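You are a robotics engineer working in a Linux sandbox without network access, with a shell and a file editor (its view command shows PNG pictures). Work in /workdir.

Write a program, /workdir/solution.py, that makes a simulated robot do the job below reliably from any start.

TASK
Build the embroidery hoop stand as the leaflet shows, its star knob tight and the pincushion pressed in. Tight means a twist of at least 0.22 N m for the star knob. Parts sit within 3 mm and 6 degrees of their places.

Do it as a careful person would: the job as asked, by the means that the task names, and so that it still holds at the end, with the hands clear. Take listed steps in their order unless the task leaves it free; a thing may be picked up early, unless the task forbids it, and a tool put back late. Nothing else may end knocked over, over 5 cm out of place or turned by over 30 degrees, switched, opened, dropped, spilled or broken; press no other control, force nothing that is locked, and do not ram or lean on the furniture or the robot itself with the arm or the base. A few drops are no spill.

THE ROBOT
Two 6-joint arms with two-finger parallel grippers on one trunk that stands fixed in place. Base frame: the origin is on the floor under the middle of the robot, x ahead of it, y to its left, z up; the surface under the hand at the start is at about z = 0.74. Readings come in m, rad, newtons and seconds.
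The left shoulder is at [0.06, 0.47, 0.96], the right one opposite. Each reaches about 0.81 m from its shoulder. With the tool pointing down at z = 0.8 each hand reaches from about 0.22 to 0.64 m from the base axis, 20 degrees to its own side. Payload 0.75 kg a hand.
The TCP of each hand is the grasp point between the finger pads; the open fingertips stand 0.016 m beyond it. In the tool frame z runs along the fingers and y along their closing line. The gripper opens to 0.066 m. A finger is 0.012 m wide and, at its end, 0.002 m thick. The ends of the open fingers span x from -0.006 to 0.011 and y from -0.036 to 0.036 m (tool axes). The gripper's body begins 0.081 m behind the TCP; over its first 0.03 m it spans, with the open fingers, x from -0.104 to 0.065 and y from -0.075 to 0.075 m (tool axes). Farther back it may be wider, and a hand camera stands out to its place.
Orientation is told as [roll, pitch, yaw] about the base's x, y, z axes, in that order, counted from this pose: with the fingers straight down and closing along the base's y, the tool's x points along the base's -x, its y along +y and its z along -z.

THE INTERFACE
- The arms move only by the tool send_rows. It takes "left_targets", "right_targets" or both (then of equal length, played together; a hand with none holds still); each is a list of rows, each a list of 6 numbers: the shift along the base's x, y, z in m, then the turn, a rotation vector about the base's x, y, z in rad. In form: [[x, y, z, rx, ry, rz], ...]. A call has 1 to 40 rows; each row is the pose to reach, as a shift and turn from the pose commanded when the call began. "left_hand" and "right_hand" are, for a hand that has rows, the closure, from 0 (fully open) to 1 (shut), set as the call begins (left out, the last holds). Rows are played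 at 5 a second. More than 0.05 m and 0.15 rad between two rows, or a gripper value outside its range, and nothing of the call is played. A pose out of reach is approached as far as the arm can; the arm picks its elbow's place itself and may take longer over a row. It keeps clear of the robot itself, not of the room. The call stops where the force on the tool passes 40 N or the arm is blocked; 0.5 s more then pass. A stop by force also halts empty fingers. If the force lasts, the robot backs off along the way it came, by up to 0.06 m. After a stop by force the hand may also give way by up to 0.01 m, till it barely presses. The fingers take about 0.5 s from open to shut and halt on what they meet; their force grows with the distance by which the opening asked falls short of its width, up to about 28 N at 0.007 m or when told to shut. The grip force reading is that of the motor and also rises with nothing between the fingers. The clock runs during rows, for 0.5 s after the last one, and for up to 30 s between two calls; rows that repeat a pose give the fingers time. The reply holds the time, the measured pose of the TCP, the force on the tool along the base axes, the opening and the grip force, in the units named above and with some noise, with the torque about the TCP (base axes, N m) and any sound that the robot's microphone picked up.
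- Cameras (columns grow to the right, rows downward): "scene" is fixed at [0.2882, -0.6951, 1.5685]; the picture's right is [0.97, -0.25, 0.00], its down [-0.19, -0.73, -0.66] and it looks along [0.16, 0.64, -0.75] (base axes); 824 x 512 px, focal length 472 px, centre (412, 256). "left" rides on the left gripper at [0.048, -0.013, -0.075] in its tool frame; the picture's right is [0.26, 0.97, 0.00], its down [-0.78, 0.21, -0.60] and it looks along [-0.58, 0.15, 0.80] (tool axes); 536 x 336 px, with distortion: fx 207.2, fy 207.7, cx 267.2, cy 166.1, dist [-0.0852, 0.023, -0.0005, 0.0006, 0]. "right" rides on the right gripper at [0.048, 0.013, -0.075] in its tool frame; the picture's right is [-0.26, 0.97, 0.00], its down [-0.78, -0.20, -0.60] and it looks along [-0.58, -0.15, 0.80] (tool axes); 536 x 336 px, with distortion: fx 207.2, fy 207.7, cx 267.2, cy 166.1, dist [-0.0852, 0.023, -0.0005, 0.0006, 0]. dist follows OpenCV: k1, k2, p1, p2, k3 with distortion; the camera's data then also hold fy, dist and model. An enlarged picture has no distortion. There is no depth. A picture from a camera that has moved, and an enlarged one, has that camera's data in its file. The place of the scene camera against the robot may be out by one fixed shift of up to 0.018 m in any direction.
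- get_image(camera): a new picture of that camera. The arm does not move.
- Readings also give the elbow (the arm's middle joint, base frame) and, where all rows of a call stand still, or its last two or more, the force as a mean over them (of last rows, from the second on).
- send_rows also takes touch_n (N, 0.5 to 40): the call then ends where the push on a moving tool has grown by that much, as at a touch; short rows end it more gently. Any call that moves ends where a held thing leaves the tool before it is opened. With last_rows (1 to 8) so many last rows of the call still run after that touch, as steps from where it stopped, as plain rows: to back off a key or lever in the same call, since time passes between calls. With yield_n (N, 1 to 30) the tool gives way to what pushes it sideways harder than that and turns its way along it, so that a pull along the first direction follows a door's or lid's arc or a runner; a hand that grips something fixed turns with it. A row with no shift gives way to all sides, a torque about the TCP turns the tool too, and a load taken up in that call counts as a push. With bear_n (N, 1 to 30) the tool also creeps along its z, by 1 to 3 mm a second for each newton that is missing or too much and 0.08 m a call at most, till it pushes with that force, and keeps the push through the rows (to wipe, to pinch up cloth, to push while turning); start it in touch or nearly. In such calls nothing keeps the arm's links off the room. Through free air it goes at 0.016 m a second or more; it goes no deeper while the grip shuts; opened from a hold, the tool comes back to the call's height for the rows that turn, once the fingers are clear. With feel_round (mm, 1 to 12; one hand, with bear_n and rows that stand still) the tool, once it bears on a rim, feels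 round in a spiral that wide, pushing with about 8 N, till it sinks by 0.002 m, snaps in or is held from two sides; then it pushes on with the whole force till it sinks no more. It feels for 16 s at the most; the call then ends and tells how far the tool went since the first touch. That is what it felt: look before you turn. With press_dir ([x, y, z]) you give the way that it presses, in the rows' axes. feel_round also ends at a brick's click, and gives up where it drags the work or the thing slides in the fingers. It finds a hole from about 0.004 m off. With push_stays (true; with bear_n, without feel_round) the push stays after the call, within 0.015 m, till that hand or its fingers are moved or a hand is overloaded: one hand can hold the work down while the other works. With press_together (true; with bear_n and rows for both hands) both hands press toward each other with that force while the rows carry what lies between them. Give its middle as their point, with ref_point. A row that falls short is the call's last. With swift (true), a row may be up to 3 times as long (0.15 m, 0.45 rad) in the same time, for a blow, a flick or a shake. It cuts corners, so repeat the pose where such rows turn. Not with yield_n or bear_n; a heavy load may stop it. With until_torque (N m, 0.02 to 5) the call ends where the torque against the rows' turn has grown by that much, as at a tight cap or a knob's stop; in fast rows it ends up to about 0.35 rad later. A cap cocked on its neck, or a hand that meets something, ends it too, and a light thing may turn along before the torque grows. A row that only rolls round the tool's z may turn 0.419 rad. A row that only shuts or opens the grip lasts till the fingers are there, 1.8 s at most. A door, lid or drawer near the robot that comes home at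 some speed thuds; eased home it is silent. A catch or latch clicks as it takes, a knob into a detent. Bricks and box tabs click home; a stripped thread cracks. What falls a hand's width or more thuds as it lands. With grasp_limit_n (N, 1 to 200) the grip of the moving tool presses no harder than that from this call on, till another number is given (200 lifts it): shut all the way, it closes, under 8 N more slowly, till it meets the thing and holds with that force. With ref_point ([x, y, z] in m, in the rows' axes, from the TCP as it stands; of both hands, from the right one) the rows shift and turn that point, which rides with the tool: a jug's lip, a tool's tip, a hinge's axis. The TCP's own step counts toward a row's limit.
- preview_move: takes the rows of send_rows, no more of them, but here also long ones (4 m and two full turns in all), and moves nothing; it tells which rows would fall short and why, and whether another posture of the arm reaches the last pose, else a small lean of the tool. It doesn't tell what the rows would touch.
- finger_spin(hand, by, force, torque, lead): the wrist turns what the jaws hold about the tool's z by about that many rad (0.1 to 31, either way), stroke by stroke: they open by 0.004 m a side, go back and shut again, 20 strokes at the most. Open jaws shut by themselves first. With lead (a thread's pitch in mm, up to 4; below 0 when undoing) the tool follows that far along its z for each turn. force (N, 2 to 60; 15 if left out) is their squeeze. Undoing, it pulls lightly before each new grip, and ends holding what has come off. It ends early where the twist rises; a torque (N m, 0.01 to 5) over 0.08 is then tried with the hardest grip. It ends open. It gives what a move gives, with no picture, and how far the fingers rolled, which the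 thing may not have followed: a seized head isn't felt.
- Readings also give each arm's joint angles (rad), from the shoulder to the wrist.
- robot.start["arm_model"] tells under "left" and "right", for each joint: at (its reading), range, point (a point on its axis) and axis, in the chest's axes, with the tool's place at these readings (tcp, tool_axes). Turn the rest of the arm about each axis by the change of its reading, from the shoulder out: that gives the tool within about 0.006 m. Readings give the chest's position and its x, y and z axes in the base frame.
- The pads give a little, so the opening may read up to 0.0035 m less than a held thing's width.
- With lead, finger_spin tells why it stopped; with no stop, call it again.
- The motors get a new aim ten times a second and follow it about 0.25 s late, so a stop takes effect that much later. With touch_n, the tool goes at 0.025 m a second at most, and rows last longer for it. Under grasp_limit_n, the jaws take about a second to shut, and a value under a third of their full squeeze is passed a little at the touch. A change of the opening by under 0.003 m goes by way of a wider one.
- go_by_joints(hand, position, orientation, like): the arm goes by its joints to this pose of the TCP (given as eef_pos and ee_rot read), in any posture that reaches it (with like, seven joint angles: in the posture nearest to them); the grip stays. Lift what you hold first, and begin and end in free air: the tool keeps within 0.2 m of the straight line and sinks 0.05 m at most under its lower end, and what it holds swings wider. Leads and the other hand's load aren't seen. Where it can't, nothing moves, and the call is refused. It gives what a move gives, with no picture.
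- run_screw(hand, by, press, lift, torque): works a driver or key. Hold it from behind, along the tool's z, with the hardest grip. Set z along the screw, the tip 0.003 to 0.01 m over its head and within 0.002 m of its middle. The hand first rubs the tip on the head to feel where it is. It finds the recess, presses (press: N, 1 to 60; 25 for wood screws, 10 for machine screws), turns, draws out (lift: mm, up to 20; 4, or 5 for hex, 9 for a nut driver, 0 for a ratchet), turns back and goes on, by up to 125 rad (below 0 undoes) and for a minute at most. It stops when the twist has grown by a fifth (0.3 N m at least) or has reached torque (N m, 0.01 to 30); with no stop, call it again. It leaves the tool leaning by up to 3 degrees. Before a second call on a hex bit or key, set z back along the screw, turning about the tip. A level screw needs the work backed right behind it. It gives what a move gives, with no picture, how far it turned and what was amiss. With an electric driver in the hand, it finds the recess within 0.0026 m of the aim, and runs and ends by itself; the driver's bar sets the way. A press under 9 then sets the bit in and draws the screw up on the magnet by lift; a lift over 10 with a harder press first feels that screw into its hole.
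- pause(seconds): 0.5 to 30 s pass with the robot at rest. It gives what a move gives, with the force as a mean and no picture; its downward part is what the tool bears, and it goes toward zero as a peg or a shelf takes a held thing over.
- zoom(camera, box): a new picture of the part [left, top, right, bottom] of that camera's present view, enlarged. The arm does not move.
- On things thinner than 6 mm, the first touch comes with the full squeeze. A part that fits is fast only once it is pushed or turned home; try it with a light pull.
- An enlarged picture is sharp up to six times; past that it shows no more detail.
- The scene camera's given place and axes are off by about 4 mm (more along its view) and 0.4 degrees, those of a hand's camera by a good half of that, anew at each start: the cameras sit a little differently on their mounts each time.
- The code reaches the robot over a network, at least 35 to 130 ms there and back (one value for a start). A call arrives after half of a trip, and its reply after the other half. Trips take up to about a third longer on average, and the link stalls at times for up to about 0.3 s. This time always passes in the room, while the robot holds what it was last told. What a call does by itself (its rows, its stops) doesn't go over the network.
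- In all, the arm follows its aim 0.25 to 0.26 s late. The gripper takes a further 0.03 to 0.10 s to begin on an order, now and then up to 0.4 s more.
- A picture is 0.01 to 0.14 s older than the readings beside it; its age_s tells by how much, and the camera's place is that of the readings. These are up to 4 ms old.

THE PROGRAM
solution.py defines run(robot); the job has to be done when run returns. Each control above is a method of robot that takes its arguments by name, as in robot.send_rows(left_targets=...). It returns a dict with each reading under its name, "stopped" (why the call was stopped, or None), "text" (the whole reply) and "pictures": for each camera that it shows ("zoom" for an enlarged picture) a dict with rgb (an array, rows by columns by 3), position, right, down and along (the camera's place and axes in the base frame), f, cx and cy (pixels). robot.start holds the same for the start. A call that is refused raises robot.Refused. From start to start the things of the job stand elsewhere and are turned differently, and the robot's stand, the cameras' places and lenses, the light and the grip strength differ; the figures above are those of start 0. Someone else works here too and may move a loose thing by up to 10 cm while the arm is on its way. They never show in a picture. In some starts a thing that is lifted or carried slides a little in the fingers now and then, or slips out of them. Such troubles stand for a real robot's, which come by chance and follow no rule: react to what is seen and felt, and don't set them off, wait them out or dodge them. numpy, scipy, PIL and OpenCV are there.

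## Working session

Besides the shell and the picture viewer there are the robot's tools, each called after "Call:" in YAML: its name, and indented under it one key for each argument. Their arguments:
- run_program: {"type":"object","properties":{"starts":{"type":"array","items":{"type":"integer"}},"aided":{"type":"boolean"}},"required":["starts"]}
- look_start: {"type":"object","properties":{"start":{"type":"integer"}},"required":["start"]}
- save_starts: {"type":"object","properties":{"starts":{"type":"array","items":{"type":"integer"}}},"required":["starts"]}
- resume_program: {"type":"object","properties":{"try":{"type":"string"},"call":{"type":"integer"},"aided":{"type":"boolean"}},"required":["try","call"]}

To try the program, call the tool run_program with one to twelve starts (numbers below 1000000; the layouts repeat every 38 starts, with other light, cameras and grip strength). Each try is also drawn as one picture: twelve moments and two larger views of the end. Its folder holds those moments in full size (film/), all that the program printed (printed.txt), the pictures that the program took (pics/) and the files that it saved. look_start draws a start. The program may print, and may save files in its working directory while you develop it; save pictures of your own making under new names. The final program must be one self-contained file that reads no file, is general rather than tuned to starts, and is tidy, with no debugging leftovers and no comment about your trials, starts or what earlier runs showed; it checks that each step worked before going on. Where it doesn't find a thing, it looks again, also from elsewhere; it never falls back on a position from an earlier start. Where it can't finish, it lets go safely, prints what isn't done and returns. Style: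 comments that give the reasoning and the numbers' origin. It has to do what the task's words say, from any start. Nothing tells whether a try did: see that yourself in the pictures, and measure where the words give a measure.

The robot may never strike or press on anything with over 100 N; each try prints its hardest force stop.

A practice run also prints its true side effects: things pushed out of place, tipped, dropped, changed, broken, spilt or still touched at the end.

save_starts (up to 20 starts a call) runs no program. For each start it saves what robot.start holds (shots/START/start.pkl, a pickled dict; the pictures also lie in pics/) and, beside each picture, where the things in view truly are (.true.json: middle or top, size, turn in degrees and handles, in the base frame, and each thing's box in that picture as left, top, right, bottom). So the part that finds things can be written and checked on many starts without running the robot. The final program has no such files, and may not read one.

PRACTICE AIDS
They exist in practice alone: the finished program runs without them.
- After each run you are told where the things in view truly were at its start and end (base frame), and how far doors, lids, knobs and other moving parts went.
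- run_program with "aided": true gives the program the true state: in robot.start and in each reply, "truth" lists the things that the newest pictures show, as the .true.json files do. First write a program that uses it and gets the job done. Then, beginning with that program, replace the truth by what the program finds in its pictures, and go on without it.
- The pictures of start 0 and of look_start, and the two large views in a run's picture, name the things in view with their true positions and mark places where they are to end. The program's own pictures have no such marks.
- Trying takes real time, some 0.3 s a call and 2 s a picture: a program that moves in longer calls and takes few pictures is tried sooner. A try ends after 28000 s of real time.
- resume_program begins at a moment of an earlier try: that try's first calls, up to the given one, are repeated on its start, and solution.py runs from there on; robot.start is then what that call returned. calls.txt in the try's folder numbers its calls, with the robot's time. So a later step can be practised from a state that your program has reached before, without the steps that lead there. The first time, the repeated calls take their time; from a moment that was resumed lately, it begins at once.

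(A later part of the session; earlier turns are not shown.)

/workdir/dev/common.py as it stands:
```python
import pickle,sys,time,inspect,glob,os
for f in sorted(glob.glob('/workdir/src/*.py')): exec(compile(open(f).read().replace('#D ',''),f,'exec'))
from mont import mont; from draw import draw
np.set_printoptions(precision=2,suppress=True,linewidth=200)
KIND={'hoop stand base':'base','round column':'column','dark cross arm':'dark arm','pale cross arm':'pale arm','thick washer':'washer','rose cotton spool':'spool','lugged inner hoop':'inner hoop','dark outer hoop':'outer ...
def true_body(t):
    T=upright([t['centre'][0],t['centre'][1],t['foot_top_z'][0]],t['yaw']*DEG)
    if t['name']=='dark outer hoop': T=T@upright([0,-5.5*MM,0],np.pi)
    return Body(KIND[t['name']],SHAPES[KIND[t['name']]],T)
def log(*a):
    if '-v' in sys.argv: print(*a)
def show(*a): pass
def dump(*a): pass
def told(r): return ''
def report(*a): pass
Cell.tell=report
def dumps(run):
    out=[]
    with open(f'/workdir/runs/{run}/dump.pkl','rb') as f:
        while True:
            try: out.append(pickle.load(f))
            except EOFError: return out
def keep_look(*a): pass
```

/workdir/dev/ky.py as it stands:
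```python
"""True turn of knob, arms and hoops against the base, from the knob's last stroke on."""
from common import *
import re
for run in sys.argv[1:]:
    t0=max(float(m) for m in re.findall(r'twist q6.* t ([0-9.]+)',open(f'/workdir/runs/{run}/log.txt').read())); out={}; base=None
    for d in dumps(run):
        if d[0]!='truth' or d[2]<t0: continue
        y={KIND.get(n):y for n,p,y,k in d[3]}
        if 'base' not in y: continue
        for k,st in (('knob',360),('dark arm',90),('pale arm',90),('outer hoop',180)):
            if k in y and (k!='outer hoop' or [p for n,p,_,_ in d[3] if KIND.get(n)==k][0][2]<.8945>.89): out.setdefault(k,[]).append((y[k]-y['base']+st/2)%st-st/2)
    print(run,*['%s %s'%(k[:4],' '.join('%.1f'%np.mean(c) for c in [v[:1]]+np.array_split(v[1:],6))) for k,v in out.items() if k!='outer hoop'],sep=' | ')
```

```bash
cd /workdir; cp dev/solution_037.py solution.py; wc -l src/*; cat src/k_job.py
```

```text
    95 src/a_geom.py
   215 src/b_shape.py
   112 src/c_parts.py
   265 src/d_vision.py
   340 src/e_hand.py
   171 src/f_cell.py
   193 src/g_evidence.py
   345 src/h_find.py
   393 src/i_plan.py
   427 src/j_work.py
   333 src/k_job.py
  2889 total
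# ---------------------------------------------------------------- the job

LEGS = ["first leg", "second leg", "third leg", "fourth leg"]
STEPS = ["spool", "pincushion", "pincushion pressed", "column", "dark arm", "pale arm", "washer", "knob",
         "knob tight", "arms square", *LEGS, "inner hoop", "outer hoop", "clamp in place"]  # in the leaflet's order
PATIENCE = 24  # moves and recoveries for one step; clearing the way for the base can take a dozen
PRESS = 20  # N; the pincushion's peg takes about 12
BEARING = 8  # N on the knob, so that its thread catches and the base's feet grip the table
PITCH = 1.25 * MM / (2 * np.pi)  # per rad, of the stud's M8 thread
ASKEW = 0.85 * DEG  # of the cross arms, which puts the legs about 1 mm from their places
TIGHT = 0.29  # N m: the 0.22 asked for, and three times the noise in the mean of two readings
AMPLE = 0.35  # a fifth more, in case the wrist's friction grows with its load


class LegTops(Seat):
    """The inner hoop's seat, which goes by how the four legs stand."""

    span = LEG_CIRCLE * MM

    def __init__(self, base, legs):
        super().__init__(base, 0, [10])
        self.legs = legs

    @property
    def T(self):
        tops = np.array([carry(leg.T, EZ * 92 * MM) for leg in self.legs])
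        spokes = (tops - tops.mean(0)) @ [1, 1j, 0]
        return upright(tops.mean(0) - EZ * 10 * MM, np.angle((spokes ** 4).sum()) / 4)


class Builder(Handler):
    """The steps of the leaflet."""

    def __init__(self, robot):
        super().__init__(robot)
        self.done = {}  # the part of each step that has been seen to be done
        self.attempts = collections.Counter()
        self.base = self.berth = self.legs = None
        self.twists = []  # what the wrist has read after each bit of turning the knob

    @property
    def undone(self):
        return [step for step in STEPS if step not in self.done]

    def the(self, name):
        return next(body for body in self.things + self.astray if body.name == name)

    def seat(self, name):
        base, inner = self.base, self.the("inner hoop")
        return {
            "spool": Seat(base, (*PIN, 24), [30]),
            "pincushion": Seat(base, (*SOCKET, 14.7), [9.3], slack=5),
            "column": Seat(base, (*POST, 24), [67, 49]),
            "dark arm": Seat(base, (*POST, 60), [31, 13]),
            "pale arm": Seat(self.the("dark arm"), 0, [24, 14, 7], np.pi / 2),
            "washer": Seat(base, (*POST, 74), [17.2]),
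            "knob": Seat(base, (*POST, 87.8), [4]),  # where its thread meets the stud's
            "knob tight": Seat(base, (*POST, 80)),
            "inner hoop": LegTops(base, self.legs),
            # Its clamp goes to the base's long side by the pincushion. Let go any
            # lower, and the inner fingertip would wedge between the two hoops.
            "outer hoop": Seat(inner, (0, 0, 3), [14], yaw_of(base.T) - yaw_of(inner.T), short=11.5),
        }[name]

    def leg_holes(self):
        return [Seat(self.the(arm), (x, 0, 3), [TENONS["leg"]])
                for arm in ("dark arm", "pale arm") for x in (LEG_CIRCLE, -LEG_CIRCLE)]

    def homes(self, name):
        """A part that slips out over its seat may well drop home."""
        seats = [] if self.base is None or name in SLABS else self.leg_holes() if name == "leg" else [self.seat(name)]
        return super().homes(name) + [seat.T for seat in seats]

    def next_leg(self):
        """The free hole farthest from the hand that brings the legs, so that none stands in its way, and a leg for it."""
        placed = [self.done[step] for step in LEGS if step in self.done]
        legs = [leg for leg in self.legs if leg not in placed]
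        holes = [hole for hole in self.leg_holes() if all(length(self.offset(leg, hole)[:3]) > 20 * MM for leg in placed)]
        for leg, hole in itertools.product(legs, holes):
            if self.seated(leg, hole):
                return leg, hole
        board = self.holes[0][0]
        shoulder = min((hand.shoulder for hand in self.hands), key=lambda at: length(at - board.centre))
        hole = max(holes, key=lambda hole: length(hole.T[:3, 3] - shoulder))
        begun = [leg for leg in legs if leg.parent not in (None, board) or leg in self.strays()]
        return min(begun or legs, key=lambda leg: self.plan(leg, hole).cost), hole

    def fit(self, step):
        """One move of a part towards its seat; the step is done if it is then seen to sit there."""
        part, seat = self.next_leg() if step in LEGS else (self.the(step), self.seat(step))
        self.attempts[step] += 1
        if self.seated(part, seat):  # it has dropped home, or the last look was cut short
            self.look_over(part, seat)
        else:
            self.carry_out(part, self.plan(part, seat, REGRIP_COST * self.attempts[step]), seat)
        if self.seated(part, seat):
            if part.name != "leg":  # only the legs can lean
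                level = upright(seat.T[:3, 3], yaw_of(part.T))
                part.attach(seat.parent, shifted(level, (part.centre - carry(level, part.shape.centre)) * [1, 1, 0]))
            part.attach(seat.parent)
            self.done[step] = part

    def seated(self, part, seat):
        """Pins, posts and rims centre a part to a millimetre once it is down, so height and turn are what count."""
        home = nearest_alike(part, seat.T, part.T)
        shift, turned = part.centre - carry(home, part.shape.centre), twist_between(home, part.T)[3:]
        return (part.parent not in self.hands and length(shift[:2]) < 4.5 * MM and -10 * MM < shift[2] < seat.slack
                and length(turned[:2]) * part.shape.high[0] < 2.5 * MM
                and (abs(turned[2]) < 4.5 * DEG or part.name == "outer hoop"))  # which can be turned where it lies

    def press_in(self, cushion):
        """Press the pincushion down, then pull by 7 mm: if it is fast, the base comes along."""
        move, seat = self.plan_hold(cushion), self.seat("pincushion")
        hand, force = move.hand, min(PRESS + 7 * self.attempts["pincushion pressed"], 34)  # the arm stops at 40 N
        #D log('== press', force, move.cost, hand.name, 'tilt %.0f' % (tilt_of(move.grip.hold @ pose(DOWN)) / DEG), 'call', self.robot.calls, 't', self.robot.t)
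        self.pinch(cushion, move)
        home, resting = hand.T, hand.q
        self.spot(hand, self.joint_points(cushion, seat, 0))
        hand.push(force)
        self.attempts["pincushion pressed"] += 1
        cushion.attach(hand, hand.T @ inverse(home) @ cushion.T)
        try:
            hand.line(shifted(home, 7 * MM * EZ), 3 * MM)
            #D log('     pulled', (hand.T - home)[:3, 3] / MM, hand.reply[hand.name + '_wrist_force'])
            gap = self.watch(cushion, seat, wide=True, play=spread(1.5, 1, 0.7, 2))[2]
        finally:
            #D log('     base', tilt_of(self.base.T) / DEG, (self.base.T[2, 3] - TABLE_Z) / MM)
            cushion.attach(self.base, seat.T)
            self.settle(self.base)
            hand.drive([hand.q, resting])
        self.let_go(hand, cushion)
        if gap < 2 * MM:
            self.done["pincushion pressed"] = cushion

    def stroke(self, hand):
        """Turn the knob as far as the wrist goes, and tell whether it came tight on the way.

        The twist builds up over the last 2 rad, and soon after that the fingers ride
        off the lobes. So read it bit by bit, more often once it rises, and give it
        three more bits at most once it is tight.
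        """
        start, turned, step = hand.q, 0, 0.15
        while turned < STROKE - start[5] - 0.01:
            step = min(step, STROKE - start[5] - turned)
            hand.twist(start + turned * ROLL, step, BEARING)
            turned += step
            if hand.width < SPINNING.width - 8 * MM:
                raise Trouble("the fingers have slid off the knob")
            self.twists.append(hand.torque())
            # Most of the way the knob turns freely, so the median is the wrist's own friction.
            excess = np.array(self.twists) - np.median(self.twists)
            means = np.convolve(excess, [0.5, 0.5])[-5:-1]
            #D log('     twist q6 %.0f' % (hand.q[5] / MM), 'tq %.0f' % (hand.torque() * 100), 'F', hand.reply[hand.name + '_wrist_force'], (hand.T - self.the('knob').T)[:3, 3] / MM, 'w %.1f' % (hand.width / MM), 't', self.robot.t)
            if means[-1] > AMPLE or means[0] > TIGHT:
                print(f"The knob withstands {means.max():.2f} N m.")
                return True
            step = 0.15 if excess[-1] > 0.06 else 0.55
        return False

    def tighten(self, knob):
        """One stroke on the knob, of the eight that its thread takes. It is tight if the washer is what stops it."""
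        move, seat = self.plan_spin(knob), self.seat("knob tight")
        hand = move.hand
        #D log('== tighten', move.cost, hand.name, 'height %.1f' % (self.offset(knob, seat)[2] / MM), 'call', self.robot.calls, 't', self.robot.t)
        if move.cost == np.inf:
            self.berth = None
            return
        if self.arms_apart(hand, move.pick) < 0.08:  # the camera swings round with the wrist
            self.retire(self.other(hand))
        self.pinch(knob, move)
        gripped, wound = hand.T, hand.q[5]
        tight = self.stroke(hand)
        hand.drive([hand.q])
        turned = hand.q[5] - wound
        knob.attach(self.base, knob.T @ upright(-min(PITCH * turned, self.offset(knob, seat)[2]) * EZ, -turned))
        self.base.local = shifted(self.base.T, (hand.T - gripped)[:3, 3] * [1, 1, 0])  # it creeps with the fingers
        self.let_go(hand, knob)
        if tight:
            self.spot(hand, self.joint_points(knob, seat, 0))
            if self.check(knob, seat, lying(3, 4))[2] < seat.slack:
                self.done["knob tight"] = knob
            knob.attach(self.base, upright((*seat.T[:2, 3], knob.T[2, 3]), yaw_of(knob.T)))

    def square_up(self, arm):
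        """The knob's last turn drags the cross arms round within their play on the post: ease them back by the upper one."""
        skews = np.angle(np.exp([4j * (yaw_of(part.T) - yaw_of(self.base.T)) for part in (arm.parent, arm)])) / 4
        move = self.plan_hold(arm)
        #D log('== square', skews / DEG, move.cost, move.hand.name, 'tilt %.0f' % (tilt_of(move.grip.hold @ pose(DOWN)) / DEG), 'call', self.robot.calls, 't', self.robot.t)
        self.attempts["arms square"] += 1
        if abs(skews.mean()) < ASKEW or move.cost == np.inf or self.attempts["arms square"] > 5:
            self.done["arms square"] = arm  # their play is well within the 6 degrees that are allowed
            return
        hand, axis = move.hand, self.seat("washer").T
        self.pinch(arm, move)
        # The pads give by some degrees, and the arms yield by a degree in about 14 rows.
        turned = axis @ upright(0, -skews[1] - 3 * DEG * np.sign(skews.mean())) @ inverse(axis)
        hand.drive([hand.by_wrist(hand.joints_for(turned @ hand.T), TIPS)[0]] * round(14 * abs(skews.mean()) / DEG))
        #D log('     eased', hand.reply[hand.name + '_wrist_force'], hand.torque())
        self.let_go(hand, arm)
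        self.spot(hand, self.joint_points(self.the("knob"), self.seat("knob tight"), 0))
        self.watch(self.the("knob"), self.seat("knob tight"), True, lying(3, 4))

    def turn_clamp(self, hoop):
        """The outer hoop may spin as it drops. Jaws that shut where its clamp belongs bring it back by up to 10 degrees."""
        seat = self.seat("outer hoop")
        for hand in self.hands:
            self.spot(hand, carry(hoop.T, grid([-10, 10], [-96], [3, 12]) * MM), from_above=True)
        skew = self.watch(hoop, seat, True)[5]
        #D log('== clamp %.1f' % (skew / DEG), 'call', self.robot.calls, 't', self.robot.t)
        turned = seat.T @ upright(0, np.clip(-skew, -10 * DEG, 10 * DEG)) @ inverse(seat.T)
        move = self.plan_hold(hoop, turned, CLAMP_GRIPS)
        self.attempts["clamp in place"] += 1
        if abs(skew) < (3 if move.cost < 6 and self.attempts["clamp in place"] < 4 else 5.5) * DEG:
            self.done["clamp in place"] = hoop
            return
        if move.cost == np.inf:
            raise Lost("no hand gets at the outer hoop's clamp")
        self.pinch(hoop, move._replace(pick=move.put))
        self.let_go(move.hand, hoop)
        hoop.attach(seat.parent, turned @ hoop.T)

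    def drag(self, goal):
        """Slide the base to the goal, by its post or by the highest part on that."""
        base = self.base
        handle = next((self.done[step] for step in ("pale arm", "dark arm", "column") if step in self.done), base)
        move = self.plan_hold(handle, goal @ inverse(base.T))
        hand = move.hand
        #D log('== drag', move.cost, hand.name, 'tilt %.0f' % (tilt_of(move.grip.hold @ pose(DOWN)) / DEG), 'call', self.robot.calls, 't', self.robot.t)
        if move.cost == np.inf:  # then build on where it stands, as far as that goes
            self.berth = base.points
            return
        self.pinch(handle, move)
        held, lag = inverse(hand.T) @ base.T, np.zeros(3)
        self.subject = base
        for _ in range(4):  # its friction holds the soft arm back by a centimetre
            hand.line(shifted(goal @ inverse(held), lag), 6 * MM)
            base.local = hand.T @ held
            self.settle(base)
            short = (goal - base.T)[:3, 3]
            #D log('   dragged', twist_between(goal, base.T) / spread(1, 1), hand.reply[hand.name + '_wrist_force'])
            if length(short) < 4 * MM:
                break
            lag += 0.7 * short
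        self.berth = carry(goal, base.shape.points)
        self.let_go(hand, base)
        self.glance(hand, handle)

    def strays(self, step=""):
        """The parts that are in a hand or lie loose on the base, but for those of this step."""
        loose = [part for part in self.things if part.parent is None and part.name not in SLABS
                 and (np.abs(carry(inverse(self.base.T), part.centre)) < self.base.shape.high)[:2].all()]
        return [part for part in [hand.held for hand in self.hands if hand.held] + loose if part.name not in step]

    def fetch_base(self, step):
        """One move towards having the base within reach: take a part out of its way, or drag it there."""
        path, crowded = self.plan_slide(self.base, "knob tight" in self.undone)
        if length(path[-1].points - self.base.points).max() < 4 * MM:
            self.berth = self.base.points
            return
        for part in self.strays() + crowded:
            # The leaflet shows these two in one picture, so they may go on at once.
            if part.name in ("spool", "pincushion", step) and self.plan(part, self.seat(part.name), np.inf).cost < 6:
                return self.fit(part.name)
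            move = self.plan_aside(part, path)
            if move.cost < np.inf or overturned(part) or self.plan_shove(part).cost < np.inf:
                return self.carry_out(part, move)
        name = step.removesuffix(" pressed")
        if crowded and name in GRIPS and self.options(self.the(name), self.seat(name)).cost.min() < np.inf:
            return self.work_at(step)  # each part that goes on the stand leaves more room on the table
        self.drag(path[-1].T)
        for part in crowded:  # as a last resort, the base has pushed them along
            self.find_again(part)

    def work_at(self, step):
        if strays := self.strays(step):
            self.carry_out(strays[0], self.plan_aside(strays[0], [self.base]))
        elif step == "pincushion pressed":
            self.press_in(self.the("pincushion"))
        elif step == "knob tight":
            self.tighten(self.the("knob"))
        elif step == "arms square":
            self.square_up(self.the("pale arm"))
        elif step == "clamp in place":
            self.turn_clamp(self.the("outer hoop"))
        else:
            self.fit(step)

    def build(self):
        """Work at the first step that is not done; one whose part has come off the stand is not done any more."""
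        self.base = self.subject = self.the("base")
        self.legs = self.all("leg")
        moves, trouble = collections.Counter(), None
        while self.undone:
            step = self.undone[0]
            moves[step] += 1
            if moves[step] > PATIENCE:
                raise Lost(f"the step '{step}' keeps failing")
            try:
                if trouble:
                    self.recover(trouble)
                elif self.berth is None or length(self.base.points - self.berth).max() > 15 * MM:
                    self.fetch_base(step)
                else:
                    self.work_at(step)
                trouble = None
            except (Trouble, self.robot.Refused) as error:
                #D log('TROUBLE', error, 't', self.robot.t)
                print(f"Trouble at the step '{step}': {error}.")
                trouble = trouble or error
            self.done = {step: part for step, part in self.done.items() if self.base in part.chain()}

    def stand_down(self):
        """Put down what is still held, and take the hands away."""
        for hand in self.hands:
            with contextlib.suppress(Trouble, Lost, self.robot.Refused):
                if hand.held and hand.holds():
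                    self.carry_out(hand.held, self.plan_aside(hand.held, ()))
            with contextlib.suppress(Trouble, self.robot.Refused):
                hand.held = None
                hand.set_jaws(hand.width + 14 * MM)
                self.retire(hand)


def run(robot):
    builder = Builder(robot)
    try:
        builder.take_stock()
        builder.build()
        print("The stand is built.")
    except Exception as error:  # whatever it is, the hands still have to let go
        print(f"Giving up: {error}. Not done: {', '.join(builder.undone)}.")
    finally:
        builder.stand_down()
```

```bash
cd /workdir; cat src/j_work.py; cat dev/sq.sh; sh dev/sq.sh 039 | cut -c1-250
```

```text
# ---------------------------------------------------------------- handling

class Handler(Planner):
    """Picks things up, sets them down and fits them on, going by what the hands' cameras see."""

    def __init__(self, robot):
        super().__init__(robot)
        self.subject = None  # the thing that a hand last went for

    def offset(self, part, seat):
        """The twist from the seat to where the part is."""
        return twist_between(nearest_alike(part, seat.T, part.T), part.T)

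    def find_turn(self, part, views):
        """Only the knob's five lobes and the outer hoop's clamp tell how these are turned: try several ways."""
        before = part.local

        def share(yaw):
            part.local = before @ upright(0, yaw * DEG)
            return Fit(views, [part], {part: spread(1, 0.3, 2)}, self.blockers, (2.5, 1.2, 0.8)).support(part)[0]

        if part.name == "knob":
            part.local = before @ upright(0, max(range(0, 72, 8), key=share) * DEG)
        elif part.name == "outer hoop" and part.parent not in self.hands:  # if the clamp hardly shows, leave it
            part.local = before @ upright(0, max(range(-16, 17, 4), key=lambda yaw: share(yaw) - abs(yaw) / 1000) * DEG)

    def glance(self, hand, part):
        """Look at a part, and at what carries it, with the hand that is about to take it."""
        root = part.chain()[-1]
        family, before, radius = self.family(root), root.local, root.shape.radius
        points = np.vstack([root.points, part.points])
        view = self.snap(hand.camera, root.centre + (points - root.centre) * (1 + 12 * MM / radius))
        sigma = 3 * MM / radius / DEG
        doubt = spread(2, 0.2, sigma, 0.3) if tilt_of(root.T) < 1 * DEG else spread(2, sigma / 2)
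        search([view], family, root, doubt * 1.5, self.blockers)
        if part is not root:
            self.find_turn(part, [view])
        fit = Fit([view], family, {hand: hand.uncertainty(hand.q), root: doubt}, self.blockers, (2.5, 1.2, 0.6), {root: before})
        #D show(fit, [view], ''); log('   glance', part.name, np.array(fit.support(*family) + fit.support(part)) * [100, 1, 100, 1], 'drift', twist_between(hand.truly(hand.q, hand.errors), hand.T) / spread(1, 1), 'moved', twist_between(before, root.local) / spread(1, 1))
        # Two things that bear each other out need not be as plain as one alone.
        for body, seen in ((root, family), (part, [part])):
            if fit.support(*seen)[0] < body.plain * (1 if part is root else 0.7):
                root.local = before
                raise Moved(body)
        hand.believe()

    def hover(self, hand, part, tool, openings):
        """Bring the fingers to just short of this pose at the part, as far open as there is room for.

        Gives the pose as corrected by a last look.
        """
        self.subject = part
        hold, out = inverse(part.T) @ tool, way_out(tool)
        clear = (part.points @ out).max() - carry(tool, TIPS) @ out + 12 * MM
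        self.travel(hand, hand.raised(shifted(tool, out * clear), 15 * MM), **hand.jaws(OPEN))
        self.glance(hand, part)
        tool = nearest_alike(part, part.T, tool @ inverse(hold)) @ hold
        room = np.array([self.clearance(tool[None], gripper_skin(round(width / MM) + 3), self.standing(part))[0]
                         for width in openings])
        opening = openings[room > min(room.max() - 0.1 * MM, 0)].max()
        hand.line(shifted(tool, out * clear), **hand.jaws(opening))
        hand.line(shifted(tool, out * 5 * MM))
        return tool

    def pinch(self, part, move):
        """Shut the jaws on the part. Gives the tool pose that was aimed at."""
        hand = move.hand
        tool = self.hover(hand, part, move.pick, move.grip.opening + np.array([0, 4, 8, 12]) * MM)
        beyond, slack = 0, min(1.2 * MM + 0.05 * np.ptp(part.points[:, 2]), 4 * MM)
        for _ in range(3):
            hand.approach(tool, TIPS, beyond)
            miss = twist_between(tool, hand.T)
            #D log('   at grip', miss / spread(1, 1), 'open %.0f' % (hand.width / MM))
            if length(miss[:2]) < 2 * MM and abs(miss[2]) < slack:
                break
            beyond = np.clip(beyond + 0.5 * miss[2], 0, 3 * MM)
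        self.shut(part, move, tool)
        return tool

    def shut(self, part, move, tool):
        hand = move.hand
        self.fumbles.append(tool)
        if length((hand.T - tool)[:3, 3]) > 5 * MM:
            raise Trouble(f"the fingers do not get round the {part.name}")
        hand.set_jaws(0)
        #D log('   gripped %.1f of %.1f' % (hand.width / MM, move.grip.width / MM), twist_between(tool, hand.T) / spread(1, 1), 't', hand.reply['time_s'])
        if not 0.9 * move.grip.width - 3.5 * MM < hand.width < move.grip.widest + 3 * MM:  # the pads give
            raise Trouble(f"the jaws shut to {hand.width / MM:.0f} mm on the {part.name}")
        self.fumbles.pop()

    def draw_out(self, hand):
        """What has rolled under the cross arms has to come out sideways before it is lifted."""
        part, others = hand.held, self.standing()
        roof = [body for body in others if body.name.endswith("arm") and body.parent and body.T[2, 3] > part.centre[2]]
        for shift in sorted(grid(*[np.arange(-80, 81, 10) * MM] * 2, [4 * MM]), key=length):
            sideways, up = np.linspace(4 * MM * EZ, shift, 5)[1:], shift + np.arange(0, 60, 8)[:, None] * MM * EZ
            if all(gaps(part.shape, shifted(part.T, up), body).min() > MM for body in roof):
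                if not shift[:2].any():
                    return
                if self.clearance(shifted(hand.T, sideways), self.skin(hand), others).min() > -2 * MM \
                        and hand.strain(shifted(hand.T, sideways)).max() < np.inf:
                    return hand.follow(shifted(hand.T, sideways))

    def pick(self, part, move):
        self.hold(part, move, self.pinch(part, move))
        self.brushing = False
        self.draw_out(move.hand)
        move.hand.rise(25 * MM, 6 * MM)

    def hold(self, part, move, tool):
        """Let the part ride in the hand that has shut on it at about this tool pose."""
        hand, meant = move.hand, inverse(tool) @ part.T
        hand.held, hand.grip = part, move.grip
        part.attach(hand)
        part.local = shifted(part.local, (meant - part.local)[1, 3] * EY)  # the jaws centre it

    def face(self, taker, part):
        """Find a hand against the part in the other one. Against the black gripper that can fail: then the joints must do."""
        before, giver = taker.local, part.parent
        views = [self.snap(hand.camera, part.centre + 1.8 * (part.points - part.centre)) for hand in (giver, taker)]
        self.single_out(part, views[:1])
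        seen, doubt = [part] + giver.tips + taker.tips, 1.5 * taker.uncertainty(taker.q)
        search(views, seen, taker, doubt, self.blockers, (6, 3, 3, 1.5, 0.8))
        fit = Fit(views, seen, {taker: doubt, part: spread(1.5, 2)}, self.blockers, (2.5, 1.2, 0.6))
        #D show(fit, views, ''); log('   face', fit.support(*seen, view=views[1]), fit.support(part), twist_between(before, taker.T) / spread(1, 1), doubt / spread(1, 1))
        if fit.support(*seen, view=views[1])[0] < 0.35:
            taker.local = before
        taker.believe()

    def hand_over(self, part, giving, taking):
        """Lift a part, and pass it from hand to hand."""
        giver, taker = giving.hand, taking.hand
        #D log('== hand over', part.name, giver.name, giving.cost, 'call', self.robot.calls, 't', self.robot.t)
        if giver.held is None:
            self.pick(part, giving)
        meant = giving.put @ part.local
        self.retire(taker)
        self.fly(giver, self.route(giver, giving.put))
        self.fly(taker, self.route(taker, taking.pick @ BACK_OFF), **taker.jaws(OPEN))
        self.face(taker, part)
        tool = nearest_alike(part, part.T, meant) @ inverse(meant) @ taking.pick
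        taker.line(tool, 6 * MM)
        #D log('   at grip', twist_between(tool, taker.T) / spread(1, 1))
        self.shut(part, taking, tool)
        self.hold(part, taking, tool)
        giver.held = None
        giver.set_jaws(OPEN)
        giver.line(giver.T @ BACK_OFF)
        self.retire(giver)

    def let_go(self, hand, part):
        hand.set_jaws(hand.width + 14 * MM)
        top = max(body.points[:, 2].max() for body in self.family(part))
        hand.rise(top - carry(hand.T, TIPS)[2] + 15 * MM)

    def release(self, hand, onto=None):
        part, hand.held = hand.held, None
        part.attach(onto)
        self.let_go(hand, part)

    def spot(self, hand, points, from_above=False):
        """Bring the other hand's camera to where it sees the points, as a rule from the side."""
        spotter, middle = self.other(hand), points.mean(0)
        towards = np.arctan2(*(middle - spotter.shoulder)[1::-1])
        tilts, steepness_cost = ((0, 12, 25, 40), -2) if from_above else ((23, 38, 51), 1)
        tools = [spotter.viewing(middle, towards + aside * DEG, tilt * DEG, distance)
                 for aside in range(-60, 61, 20) for tilt in tilts for distance in (0.2, 0.26, 0.32, 0.42)]
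        sight = carry(inverse(spotter.T), middle) - spotter.camera.local[:3, 3]
        if sight @ SIGHT > max(0.9 * length(sight), 0.17):  # it may stay where it is
            tools.append(spotter.T)
        tools = np.array(tools)
        eyes = (tools @ spotter.camera.local)[:, :3, 3]
        ways = unit(eyes - middle)
        cost = spotter.strain(tools) + 3 * length(eyes - middle) + steepness_cost * ways[:, 2] \
            + (ways @ unit(hand.camera.T[:3, 3] - middle)) ** 2 + 0.3 * (length(eyes - spotter.camera.T[:3, 3]) > MM)
        cost[self.clearance(tools, gripper_skin(66), self.standing()) < 15 * MM] = np.inf
        best, least = None, np.inf
        for i in np.argsort(cost):
            if cost[i] < least and min(self.arms_apart(spotter, tools[i], shifted(hand.T, -drop * EZ)) for drop in (0, 0.07)) > 20 * MM:
                hidden = hidden_from(eyes[i], points, self.standing() + hand.pieces).mean()
                if cost[i] + 2 * hidden < least:
                    best, least = tools[i], cost[i] + 2 * hidden
        #D log('   spot %.2f' % least, best is not None and (best @ spotter.camera.local)[:3, 3] - middle)
        if best is None:
            raise Trouble("there is no place to watch from")
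        if length(twist_between(best, spotter.T)) > 1e-6:
            if self.leeway(spotter, self.route(spotter, best)) < -10 * MM:
                self.retire(spotter)
            self.fly(spotter, self.route(spotter, best), **spotter.jaws(OPEN))

    def joint_points(self, part, seat, height):
        """Points round the lower end of the part, this high over its seat, and round what it is about to meet."""
        points = carry(seat.T, part.shape.points[part.shape.points[:, 2] < 25 * MM][::3]) + height * EZ
        return np.vstack([points + 10 * MM * EZ, points - 20 * MM * EZ])

    def single_out(self, part, views):
        """Search ever more widely for a part, until it is plainly seen."""
        self.find_turn(part, views)
        before, best = part.local, (-1, None)
        for size in (2, 5, 10):
            sigma = spread(size, size * MM / min(part.shape.radius, 0.04) / DEG)
            if size > 2 and part.parent in self.hands:
                sigma *= [1, 0.2, 1, 0.2, 1, 0.2]  # between the pads it can only slide and swing
            part.local = before
            search(views, [part], part, sigma, self.blockers, (3, 3, 2, 1.5, 0.8, 0.5)[2 * (size == 2):])
            share = Fit(views, [part], {part: spread(1.5, 3)}, self.blockers, (1.5, 0.8)).support(part)[0]
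            if share > best[0] + 0.05:
                best = share, part.local
            if share > part.plain:
                break
        part.local = best[1]

    def watch(self, part, seat, wide=False, play=lying(1.5, 0.7)):
        """Find the part against what carries its seat, with both hands' cameras; play is how that may have shifted.

        A wide look also makes sure that all that is built so far is still in place.
        """
        ground = seat.chain()[-1]
        built = [body for body in self.family(ground) if body is not part]
        before = {body: body.local for body in (ground, part, *self.hands)}
        points = np.vstack([ground.points, part.points]) if wide else self.joint_points(part, seat, self.offset(part, seat)[2])
        points = np.vstack([points, points.mean(0) + grid(*[(-30 * MM, 30 * MM)] * 3)])
        views = [self.snap(hand.camera, points) for hand in self.hands]
        free = {hand: hand.uncertainty(hand.q) if wide else spread(0.8, 0.15) for hand in self.hands} | {ground: play}
        search(views, built, ground, play * (2.5 if wide else 1.5), self.blockers)
        for hand, view in zip(self.hands, views) if wide else ():
            search([view], built, hand, free[hand], self.blockers, (2, 1.5, 0.8))
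        fit = Fit(views, built, free, self.blockers, (2.5, 1.2, 0.6), before)
        if max(fit.support(*built)[0], wide * fit.support(ground)[0]) < 0.75 * ground.plain:
            #D show(fit, views, ''); log('   ground lost', wide, fit.support(*built))
            for body, local in before.items():
                body.local = local
            if wide:
                raise Moved(ground)
            return self.watch(part, seat, True, 2 * play)
        self.single_out(part, views)
        free |= {body: spread(0.4, 0.7, 1.5, 0.15) for body in built[1:]} | {part: spread(1.5, 2)}
        fit = Fit(views, built + [part], free, self.blockers, (2, 1.2, 0.8, 0.5), before | {b: b.home for b in built[1:]})
        #D show(fit, views, ''); log('   watch', 'WIDE' * wide, 'off', self.offset(part, seat) / spread(1, 1), 'sup', np.array([fit.support(*b, view=v)[0] for b in ([part], built) for v in views]), 'slid %.1f' % (length(twist_between(before[ground], ground.local)[:3]) / MM), *['LOW %s %d/%d' % (b.name, 100 * fit.support(b)[0], fit.support(b)[1]) for b in built if fit.support(b)[0] < .5 and fit.support(b)[1] > 12], 'drift', *[twist_between(h.truly(h.q, h.errors), h.T)[:3] / MM for h in self.hands])
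        for hand in self.hands:
            hand.believe()
        if fit.support(part)[0] < part.plain * (0.45 if part.parent in self.hands else 0.65):  # black fingers hide edges
            part.local = before[part]
            raise Moved(part)
        for body in built[1:] if wide and ground.name == "base" else ():
            share, visible = fit.support(body)
            if (0.55 * body.plain - share) * visible > 5:
                raise Moved(body)
        return self.offset(part, seat)

    def over(self, hand, seat, height):
        """The tool pose that holds the part this high straight above its seat."""
        return shifted(nearest_alike(hand.held, seat.T, hand.held.T), height * EZ) @ inverse(hand.held.local)

    def sink(self, hand, seat, height):
        """Let the part down along what guides it, in steps, as each millimetre past a jam adds a newton."""
        part, jams = hand.held, 0
        while jams < 2 and (above := self.offset(part, seat)[2] - height) > 2.5 * MM:
            goal = shifted(hand.T, -above / np.ceil(above / (11 * MM)) * EZ)
            hand.line(goal, 6 * MM)
            #D self.tell('sink %.1f' % (height / MM), hand, seat)
            if (hand.T - goal)[2, 3] > 2.5 * MM:
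                hand.wriggle(hand.by_wrist(hand.joints_for(goal), TIPS)[0], TIPS, 3 * MM)
                #D self.tell('sink wriggle', hand, seat)
                jams += 1

    def next_gate(self, part, seat):
        """The highest gate that the part has not passed, if any."""
        offset = self.offset(part, seat)
        return next((gate for gate in seat.gates if offset[2] + seat.span * length(offset[3:5]) > gate - 2.2 * MM), None)

    def pass_gate(self, hand, seat, gate, feeling):
        """Try to get the held part past a tip or into a rim: aim and push; if it rests on the edge, rub it about."""
        part, mouth, height = hand.held, hand.held.local[:3, 3], gate - 0.5 * MM
        self.sink(hand, seat, gate + 5 * MM)
        pressing = hand.approach(self.over(hand, seat, height), mouth, beyond=min(height, 5 * MM))
        #D self.tell('peck %.1f' % (gate / MM), hand, seat)
        if self.next_gate(part, seat) == gate:
            hand.wriggle(pressing, mouth, 3 * MM)
            #D self.tell('wriggle', hand, seat)
        if self.next_gate(part, seat) == gate and feeling and part.name not in FOLDS:  # its 8 N would swing those
            hand.feel_round()
            #D self.tell('felt', hand, seat); log(told(hand.reply))
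        if length(self.watch(part, seat)[3:5]) > 2.5 * DEG and self.next_gate(part, seat) == gate:
            hand.rise(8 * MM, 4 * MM)  # pressed askew, it springs back part of the way
            self.watch(part, seat)

    def bring(self, part, move):
        """Bring the held part to just above its first gate, in sight of both hands."""
        hand, seat = move.hand, move.seat
        # The first look is from above the post, as someone may have moved the base meanwhile.
        self.travel(hand, hand.raised(move.put, max(seat.headroom, TABLE_Z + 0.1 - seat.T[2, 3] - seat.short) + 4 * MM))
        self.spot(hand, self.joint_points(part, seat, seat.gates[0]))
        height = self.watch(part, seat, wide=True)[2]
        if length(self.offset(part, seat)[:2]) > 8 * MM:
            hand.line(self.over(hand, seat, max(height, seat.gates[0] + 10 * MM)))
        hand.line(self.over(hand, seat, seat.gates[0] + 5 * MM))
        #D self.tell('hover', hand, seat)
        self.watch(part, seat)

    def insert(self, hand, seat):
        part, tries = hand.held, collections.Counter()
        while tries[None] < 3 and max(tries.values(), default=0) < 7:
            gate = self.next_gate(part, seat)
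            tries[gate] += 1
            if gate:
                self.pass_gate(hand, seat, gate, tries[gate] % 2 == 0)
                continue
            self.sink(hand, seat, 0)
            # Once it is well past its last gate, it drops home when let go.
            if self.offset(part, seat)[2] < 2.5 * MM or self.watch(part, seat)[2] < seat.gates[-1] - 4 * MM:
                return
        raise Trouble(f"the {part.name} does not go on")

    def offer(self, hand, seat):
        """Hold the outer hoop where it will drop home: the inner one's chamfer takes it from 2.3 mm off."""
        part = hand.held
        for _ in range(7):
            height = seat.short + (hand.grip.hold - inverse(part.local))[2, 3]  # more if gripped deeper
            hand.approach(self.over(hand, seat, height), part.local[:3, 3], lift=7 * MM)
            #D self.tell('peck %.1f' % (height / MM), hand, seat)
            offset = self.watch(part, seat)
            if offset[2] < seat.gates[0] + (MM if length(offset[:2]) < 1.7 * MM else -2.2 * MM):
                return
        raise Trouble(f"the {part.name} does not go on")

    def set_down(self, part, move):
        hand = move.hand
        self.travel(hand, hand.raised(move.put, 25 * MM))
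        hand.line(self.over(hand, move.seat, -2 * MM), 6 * MM)
        #D self.tell('down', hand, move.seat)
        self.release(hand)
        rest = nearest_alike(part, move.seat.T, part.T)
        part.local = shifted(rest, (part.T - rest)[:3, 3] * [1, 1, 0])

    def shove(self, part, move):
        """Set the fingertips down in or on the part, and draw it along."""
        hand, opening, shift = move.hand, move.grip.opening, (move.put - move.pick)[:3, 3]
        #D log('== shove', part.name, hand.name, shift / MM, 'tilt %.0f' % (tilt_of(move.pick @ pose(DOWN)) / DEG), 'call', self.robot.calls, 't', self.robot.t)
        tool = self.hover(hand, part, move.pick, np.array([opening]))
        pressing = hand.approach(tool, TIPS, lift=7 * MM)
        #D log('   in slot', twist_between(tool, hand.T) / spread(1, 1))
        if (hand.T - tool)[2, 3] > 3 * MM and not opening:
            hand.wriggle(pressing, TIPS, 4 * MM)
        hand.line(shifted(tool, shift + 4 * MM * unit(shift * [1, 1, 0])), 3 * MM)  # the tips have 4 mm of play
        #D log('   shoved', twist_between(tool, hand.T) / spread(1, 1))
        hand.rise(0.04)
        part.local = shifted(part.T, shift)
        self.find_again(part)

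    def rescue(self, part, seat):
        """Get a part that has fallen badly to where it can be taken properly."""
        kits = [[part.parent.grip]] if part.parent in self.hands else (rough_grips(part.name, skew) for skew in (0, 25, 45))
        for move in (self.plan_rescue(part, seat, kit) for kit in kits if kit):
            #D log('== rescue', part.name, move.cost, move.grip and move.grip.widest / MM)
            if move.cost < np.inf:
                self.carry_out(part, move)
                return self.find_again(part)
        move = self.plan_roll(part) if part.name in ROLLERS and tilt_of(part.T) > 55 * DEG else NO_CARRY
        if move.cost < np.inf:
            return self.shove(part, move)
        if self.brushing:
            raise Lost(f"no hand gets the {part.name} to its place")
        self.brushing = True

    def carry_out(self, part, move, goal=None):
        """Make the move, or if it is too awkward, another one that brings the part nearer to the goal."""
        #D move.hand and log('== carry', part.name, 'cost %.1f' % move.cost, move.hand.name, 'tilt %.0f' % (tilt_of(move.grip.hold @ pose(DOWN)) / DEG), 'from', part.T[:3, 3], 'to', move.seat.T[:3, 3], 'gates' * len(move.seat.gates[:1]), 'call', self.robot.calls, 't', self.robot.t)
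        hand, seat = move.hand, move.seat
        if move.cost > 8 and (shoving := self.plan_shove(part)).cost < np.inf:
            return self.shove(part, shoving)
        if move.cost > 20 and (carries := self.plan_handover(part, goal))[0].cost + 10 < move.cost:
            return self.hand_over(part, *carries)
        if move.cost == np.inf:
            return self.rescue(part, goal)
        if hand.held is None:
            self.pick(part, move)
        if seat.parent is None:
            return self.set_down(part, move)
        self.bring(part, move)
        try:
            (self.offer if seat.short else self.insert)(hand, seat)
        except Trouble:
            if hand.holds():  # else it may well have dropped home
                raise
        self.release(hand, seat.parent)
        self.check(part, seat)

    def check(self, part, seat, play=lying(1.5, 0.7)):
        """Look whether a part has gone home or hangs where it was let go; failing both, look from elsewhere."""
        home = nearest_alike(part, seat.T, part.T)
        for guess in (home, part.T):
            part.attach(seat.parent, guess)
            with contextlib.suppress(Trouble):
                return self.watch(part, seat, True, play)
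        part.attach(seat.parent, home)
        return self.look_over(part, seat, 2 * play)

    def look_over(self, part, seat, play=lying(3, 1.4)):
        """Stand back with both hands, and look at a part on its seat and at all that is built."""
        part.attach(seat.parent)
        for hand in self.hands:
            self.spot(hand, self.joint_points(part, seat, 0))
        return self.watch(part, seat, True, play)

    def recover(self, trouble):
        """Get the hands clear, and look for whatever is no longer known to be where it was."""
        for hand in self.hands:
            if hand.held and not hand.holds():
                hand.held.attach(None)
                hand.held = None
            if hand.held is None:
                hand.set_jaws(hand.width + 14 * MM)
            hand.anchor()
            if hand.T[2, 2] > -0.55 and hand.held is None:  # fingers that lie this flat have to draw back first
                hand.line(hand.T @ BACK_OFF)
                self.retire(hand)
            elif hand.T[2, 3] < TABLE_Z + 0.21:  # else it is above the finished stand already
                hand.rise(0.05)
        lost = trouble.body if isinstance(trouble, Moved) else self.subject.chain()[-1]
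        if lost.chain()[-1] not in self.hands:
            self.find_again(lost)
        for hand in self.hands:
            if hand.held and lost.name != "base":  # it needs a fresh grip, or has to wait
                self.carry_out(hand.held, self.plan_aside(hand.held, self.all("base")))


cd /workdir; for d in runs/$1_start*; do echo "$(basename $d | cut -c10-) $(grep -a -o '== square \[[^]]*\]\|eased.*' $d/log.txt | sed 's/== square//; s/\(\.[0-9][0-9]\)[0-9]*/\1/g; s/eased \[[^]]*\]//' | tr '\n' ' ') | $(grep -a -o '\(dark\|pale\|inner\|outer\) *[0-9.]* yaw [-0-9]*' $d/log.txt | tr '\n' ' ') $(grep -a VERDICT $d/log.txt | grep -o 'leg [0-9.]*' | cut -c5- | tr '\n' ' ') $(grep -a -o '== clamp [-0-9.]*' $d/log.txt | tr '\n' ' ')"; done
68  [-2.18 -3.56]  -0.22  [-0.45 -1.36]  -0.23  [ 0.35 -0.04]  |  0.7 0.3 0.9 1.1  == clamp 0.3 
69  [-2.47 -3.82]  -0.22  [-1.72 -2.33]  -0.22  [-0.68 -0.84]  | dark  0.4 yaw -2 inner 0.6 yaw -2  0.8 1.9 3.2 1.2  == clamp -0.3 
70  [-2.68 -3.84]  -0.01  [-1.57 -2.69]  -0.07  [-0.53 -0.98]  | pale  0.5 yaw -2 inner 1.2 yaw -2  2.3 0.7 2.3 1.1  == clamp -0.0 
71  [-2.18 -3.93]  -0.27  [-0.75 -1.44]  -0.22  [ 0.15 -0.15]  |  2.2 1.0 0.9 0.7  == clamp -0.4 
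72  [-2.22 -3.67]  -0.15  [-1.28 -2.26]  -0.17  [-0.86 -1.36]  -0.15  [0.21 0.26]  |  1.2 2.2 0.8 0.2  == clamp 0.0 
73  [0.22 0.17]  | pale  0.0 yaw -2  1.0 2.0 1.0 1.0  == clamp -0.1 
74  [-2.36 -2.34]  -0.21  [-0.96 -1.55]  -0.24  [-0.79 -1.04]  -0.19  [-0.09  0.01]  |  0.5 0.4 0.9 0.8  == clamp -0.4 
75  [ 1.67 -0.02]  | dark  0.2 yaw -2 pale  0.2 yaw -2 inner 1.3 yaw -2  2.0 2.9 2.9 2.0  == clamp -0.4 
```

```bash
cd /workdir; for s in 73 75 68; do echo "--- $s"; grep -a -n -B9 -A8 -m1 '== square' runs/039_start$s/log.txt | cut -c1-330; done; cd dev; for s in 73 75 69; do python ky.py 039_start$s | tail -40 | cut -c1-200; done
```

```text
--- 73
782-   at grip [ 0.9  -0.86 -0.21 -0.09  0.47 -0.03] open 59
783-   gripped 36.1 of 37.0 [ 0.08 -0.68 -0.11  0.01  0.63 -0.1 ] t 1533.6
784-     twist q6 -2639 tq 34 F [-6.6, 8.2, 8.7] [-0.09 -0.8  21.89] w 36.1 t 1534.6
785-     twist q6 -2492 tq 41 F [-4.8, 5.5, 8.7] [-0.26 -0.98 21.8 ] w 36.1 t 1535.6
786-     twist q6 -2347 tq 44 F [-4.9, 4.7, 8.9] [-0.57 -1.33 21.62] w 36.1 t 1536.5
787-     twist q6 -2197 tq 49 F [-4.1, 5.3, 8.8] [-0.67 -1.31 21.42] w 36.1 t 1537.5
788-     twist q6 -2041 tq 56 F [-7.5, 7.6, 8.0] [-0.77 -1.3  21.25] w 36.0 t 1538.5
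789-   spot 2.83 [-0.24  0.02  0.1 ]
790-v76   watch WIDE off [ 0.7  -0.07  0.6   0.99 -1.42  0.  ] sup [0.78 0.67 0.67 0.73] slid 1.2 drift [ 0.45 -0.06  0.3 ] [-0.28  0.1   1.01]
791:== square [0.22 0.17] 0.8362607030298983 left tilt 10 call 764 t 1548.3
792-== carry leg cost 1.0 right tilt 30 from [ 0.45 -0.26  0.74] to [0.39 0.07 0.8 ] gates call 764 t 1548.3
793-v77   glance leg [78.22 68.95 78.22 68.95] drift [-0.04  0.03  0.82 -0.05  0.16 -0.  ] moved [ 0.09 -0.08 -0.05  0.01 -0.05  0.15]
794-       approach lean 0.15 after 0
795-   at grip [ 0.3   0.6   0.5   0.36 -0.1  -0.02] open 36
796-   gripped 12.5 of 14.0 [ 0.39  0.7   0.6   0.37 -0.11 -0.01] t 1567.7
797-   spot 2.19 [-0.06  0.17  0.08]
798-v78   watch WIDE off [-1.24  0.29 42.15 -0.22  0.33 -0.  ] sup [0.66 0.58 0.71 0.8 ] slid 0.5 drift [-0.47 -0.18  0.78] [0.62 0.43 1.69]
799-     hover [-1.22 -2.74 14.35] F [-4.6, -8.9, -2.3] w 12.5 t 1587.3
--- 75
471-       approach lean 0.29 after 0
472-   at grip [-0.23 -0.92 -0.89  0.1   0.51  0.2 ] open 59
473-   gripped 36.3 of 37.0 [ 0.86 -0.7  -1.89 -0.03  0.22  0.27] t 908.2
474-     twist q6 -2693 tq 39 F [0.5, -2.6, 9.7] [ 0.79 -0.76 20.01] w 36.3 t 909.3
475-     twist q6 -2547 tq 45 F [2.1, -3.7, 11.1] [ 0.77 -0.9  20.01] w 36.3 t 910.3
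476-     twist q6 -2397 tq 52 F [1.7, -2.9, 10.5] [ 0.64 -0.94 20.01] w 36.7 t 911.4
477-     twist q6 -2245 tq 62 F [-4.7, 2.9, 9.3] [ 0.51 -1.07 19.92] w 36.7 t 912.4
478-   spot 2.82 [-0.23 -0.07  0.1 ]
479-v55   watch WIDE off [-0.03  0.67  0.75  1.24  0.18 -0.  ] sup [0.7  0.73 0.65 0.54] slid 1.4 LOW base 37/118 LOW pincushion 26/64 LOW spool 26/56 drift [ 0.05 -0.17 -0.95] [ 1.33 -0.02  4.22]
480:== square [ 1.67 -0.02] 0.8170704084530098 left tilt 10 call 475 t 922.0
481-== carry leg cost 3.2 left tilt 45 from [ 0.49 -0.09  0.74] to [0.45 0.17 0.8 ] gates call 475 t 922.0
482-v56   glance leg [ 76.84 104.37  76.84 104.37] drift [-0.02 -0.79  0.71 -0.06  0.03 -0.  ] moved [ 0.02  1.38 -0.02 -0.02 -0.01 -0.08]
483-       approach lean 0.23 after 0
484-   at grip [0.15 0.11 3.74 0.17 0.24 0.11] open 36
485-   gripped 12.7 of 14.0 [-0.15  0.11  3.74  0.12  0.43  0.21] t 941.3
486-   spot 2.19 [-0.18 -0.06  0.08]
487-v57   watch WIDE off [-1.43 -0.   38.02 -1.23  2.19  0.01] sup [0.63 0.72 0.72 0.75] slid 1.4 drift [-2.82 -1.27  1.76] [0.48 0.97 2.02]
488-     hover [ 0.93  0.32 13.26] F [-6.1, 2.7, -2.4] w 12.7 t 956.6
--- 68
514-     twist q6 -1776 tq 25 F [6.9, -8.6, 11.0] [ 0.1  -1.07 20.19] w 35.9 t 903.9
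515-     twist q6 -1623 tq 30 F [-4.2, 3.1, 6.9] [-0.1 -1.1 20.2] w 35.9 t 904.9
516-     twist q6 -1475 tq 31 F [3.6, -5.8, 11.5] [-0.24 -1.3  19.7 ] w 35.9 t 905.9
517-     twist q6 -1331 tq 35 F [4.4, -6.9, 11.7] [-0.39 -1.49 19.39] w 35.9 t 907.0
518-     twist q6 -1177 tq 39 F [3.9, -5.1, 10.6] [-0.49 -1.38 18.99] w 35.9 t 908.0
519-     twist q6 -1036 tq 48 F [1.8, -3.9, 9.8] [-0.73 -1.44 18.89] w 35.7 t 909.0
520-     twist q6 -887 tq 58 F [0.9, -1.8, 8.3] [-0.97 -1.38 18.7 ] w 35.7 t 910.3
521-   spot 2.92 [ 0.03 -0.24  0.1 ]
522-v55   watch WIDE off [-0.34  0.08  0.68  2.23 -0.18 -0.01] sup [0.67 0.71 0.69 0.75] slid 1.4 drift [ 0.26 -0.63 -0.97] [0.24 0.91 1.83]
523:== square [-2.18 -3.56] 0.8242521602391029 left tilt 10 call 482 t 918.6
524-v56   glance pale arm [ 68.14 445.59  65.44  90.39] drift [-0.04 -0.3  -0.91 -0.34  0.38  0.01] moved [ 0.11  0.7   0.05  0.08 -0.1  -0.16]
525-       approach lean 0.22 after 0
526-   at grip [-0.98  0.34 -0.18  0.06  0.47 -0.18] open 54
527-   gripped 30.8 of 32.0 [-0.7   0.03 -0.09 -0.04  0.41 -0.22] t 930.3
528-     eased [3.4, -4.2, 0.7] -0.22064270849632325
529-   spot 2.36 [ 0.03 -0.24  0.1 ]
530-v57   watch WIDE off [-0.42  0.53  0.36  1.78  0.04 -0.01] sup [0.73 0.7  0.66 0.77] slid 1.2 drift [ 0.16 -0.35 -0.73] [0.06 1.19 2.13]
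531-== square [-0.45 -1.36] 0.9166687542746814 left tilt 10 call 494 t 943.2
039_start73 | knob 168.0 168.0 168.0 168.0 168.0 168.0 168.0 | dark 0.0 0.0 0.0 0.0 -0.7 -1.0 -1.0 | pale -2.0 -1.6 -1.3 -2.0 -2.0 -2.0 -2.0
039_start75 | knob 144.0 144.0 144.0 144.0 144.0 144.0 144.0 | dark 0.0 -0.4 -1.5 -2.0 -2.0 -2.0 -2.0 | pale -2.0 -2.0 -2.0 -2.0 -2.0 -2.0 -2.0
039_start69 | knob -146.0 -144.9 -144.0 -144.0 -144.0 -144.0 -144.0 | dark -3.0 -1.1 0.1 -1.1 -2.0 -2.0 -2.0 | pale -4.0 -2.1 -0.9 0.0 0.0 0.0 0.0
```

```bash
cd /workdir; ls runs/039_start73 | head -20; ls runs/039_start73/v76* runs/039_start75/v55* runs/039_start73/v076* runs/039_start75/v055* 2>/dev/null; cat dev/v.py; cat dev/ky.py; grep -n "home" src/b_shape.py; grep -n "2\.3" src/*.py
```

```text
calls.txt
dump.pkl
film
film.png
log.txt
look01.pkl
look02.pkl
look03.pkl
look04.pkl
look05.pkl
look06.pkl
look07.pkl
look08.pkl
look09.pkl
look10.pkl
look11.pkl
look12.pkl
look13.pkl
look14.pkl
look15.pkl
runs/039_start73/v076.jpg
runs/039_start75/v055.jpg
import sys,numpy as np
from PIL import Image
from mont import mont
ims=[]
for a in sys.argv[1:]:
    if '_' in a: run=a
    else: ims.append(np.array(Image.open(f'/workdir/runs/{run}/v{int(a):03d}.jpg')))
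mont(ims,'a.png',1 if ims[0].shape[1]>600 else 2)
"""True turn of knob, arms and hoops against the base, from the knob's last stroke on."""
from common import *
import re
for run in sys.argv[1:]:
    t0=max(float(m) for m in re.findall(r'twist q6.* t ([0-9.]+)',open(f'/workdir/runs/{run}/log.txt').read())); out={}; base=None
    for d in dumps(run):
        if d[0]!='truth' or d[2]<t0: continue
        y={KIND.get(n):y for n,p,y,k in d[3]}
        if 'base' not in y: continue
        for k,st in (('knob',360),('dark arm',90),('pale arm',90),('outer hoop',180)):
            if k in y and (k!='outer hoop' or [p for n,p,_,_ in d[3] if KIND.get(n)==k][0][2]<.8945>.89): out.setdefault(k,[]).append((y[k]-y['base']+st/2)%st-st/2)
    print(run,*['%s %s'%(k[:4],' '.join('%.1f'%np.mean(c) for c in [v[:1]]+np.array_split(v[1:],6))) for k,v in out.items() if k!='outer hoop'],sep=' | ')
187:        self.home = local  # where on its parent it was put
210:        self.home = self.local = T if parent is None else inverse(parent.T) @ T
src/c_parts.py:41:        shape.box((5.2 * k, 10.8 * k), (-94, -81), (2.3, 11.5), "brass")
src/j_work.py:316:        """Hold the outer hoop where it will drop home: the inner one's chamfer takes it from 2.3 mm off."""
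```

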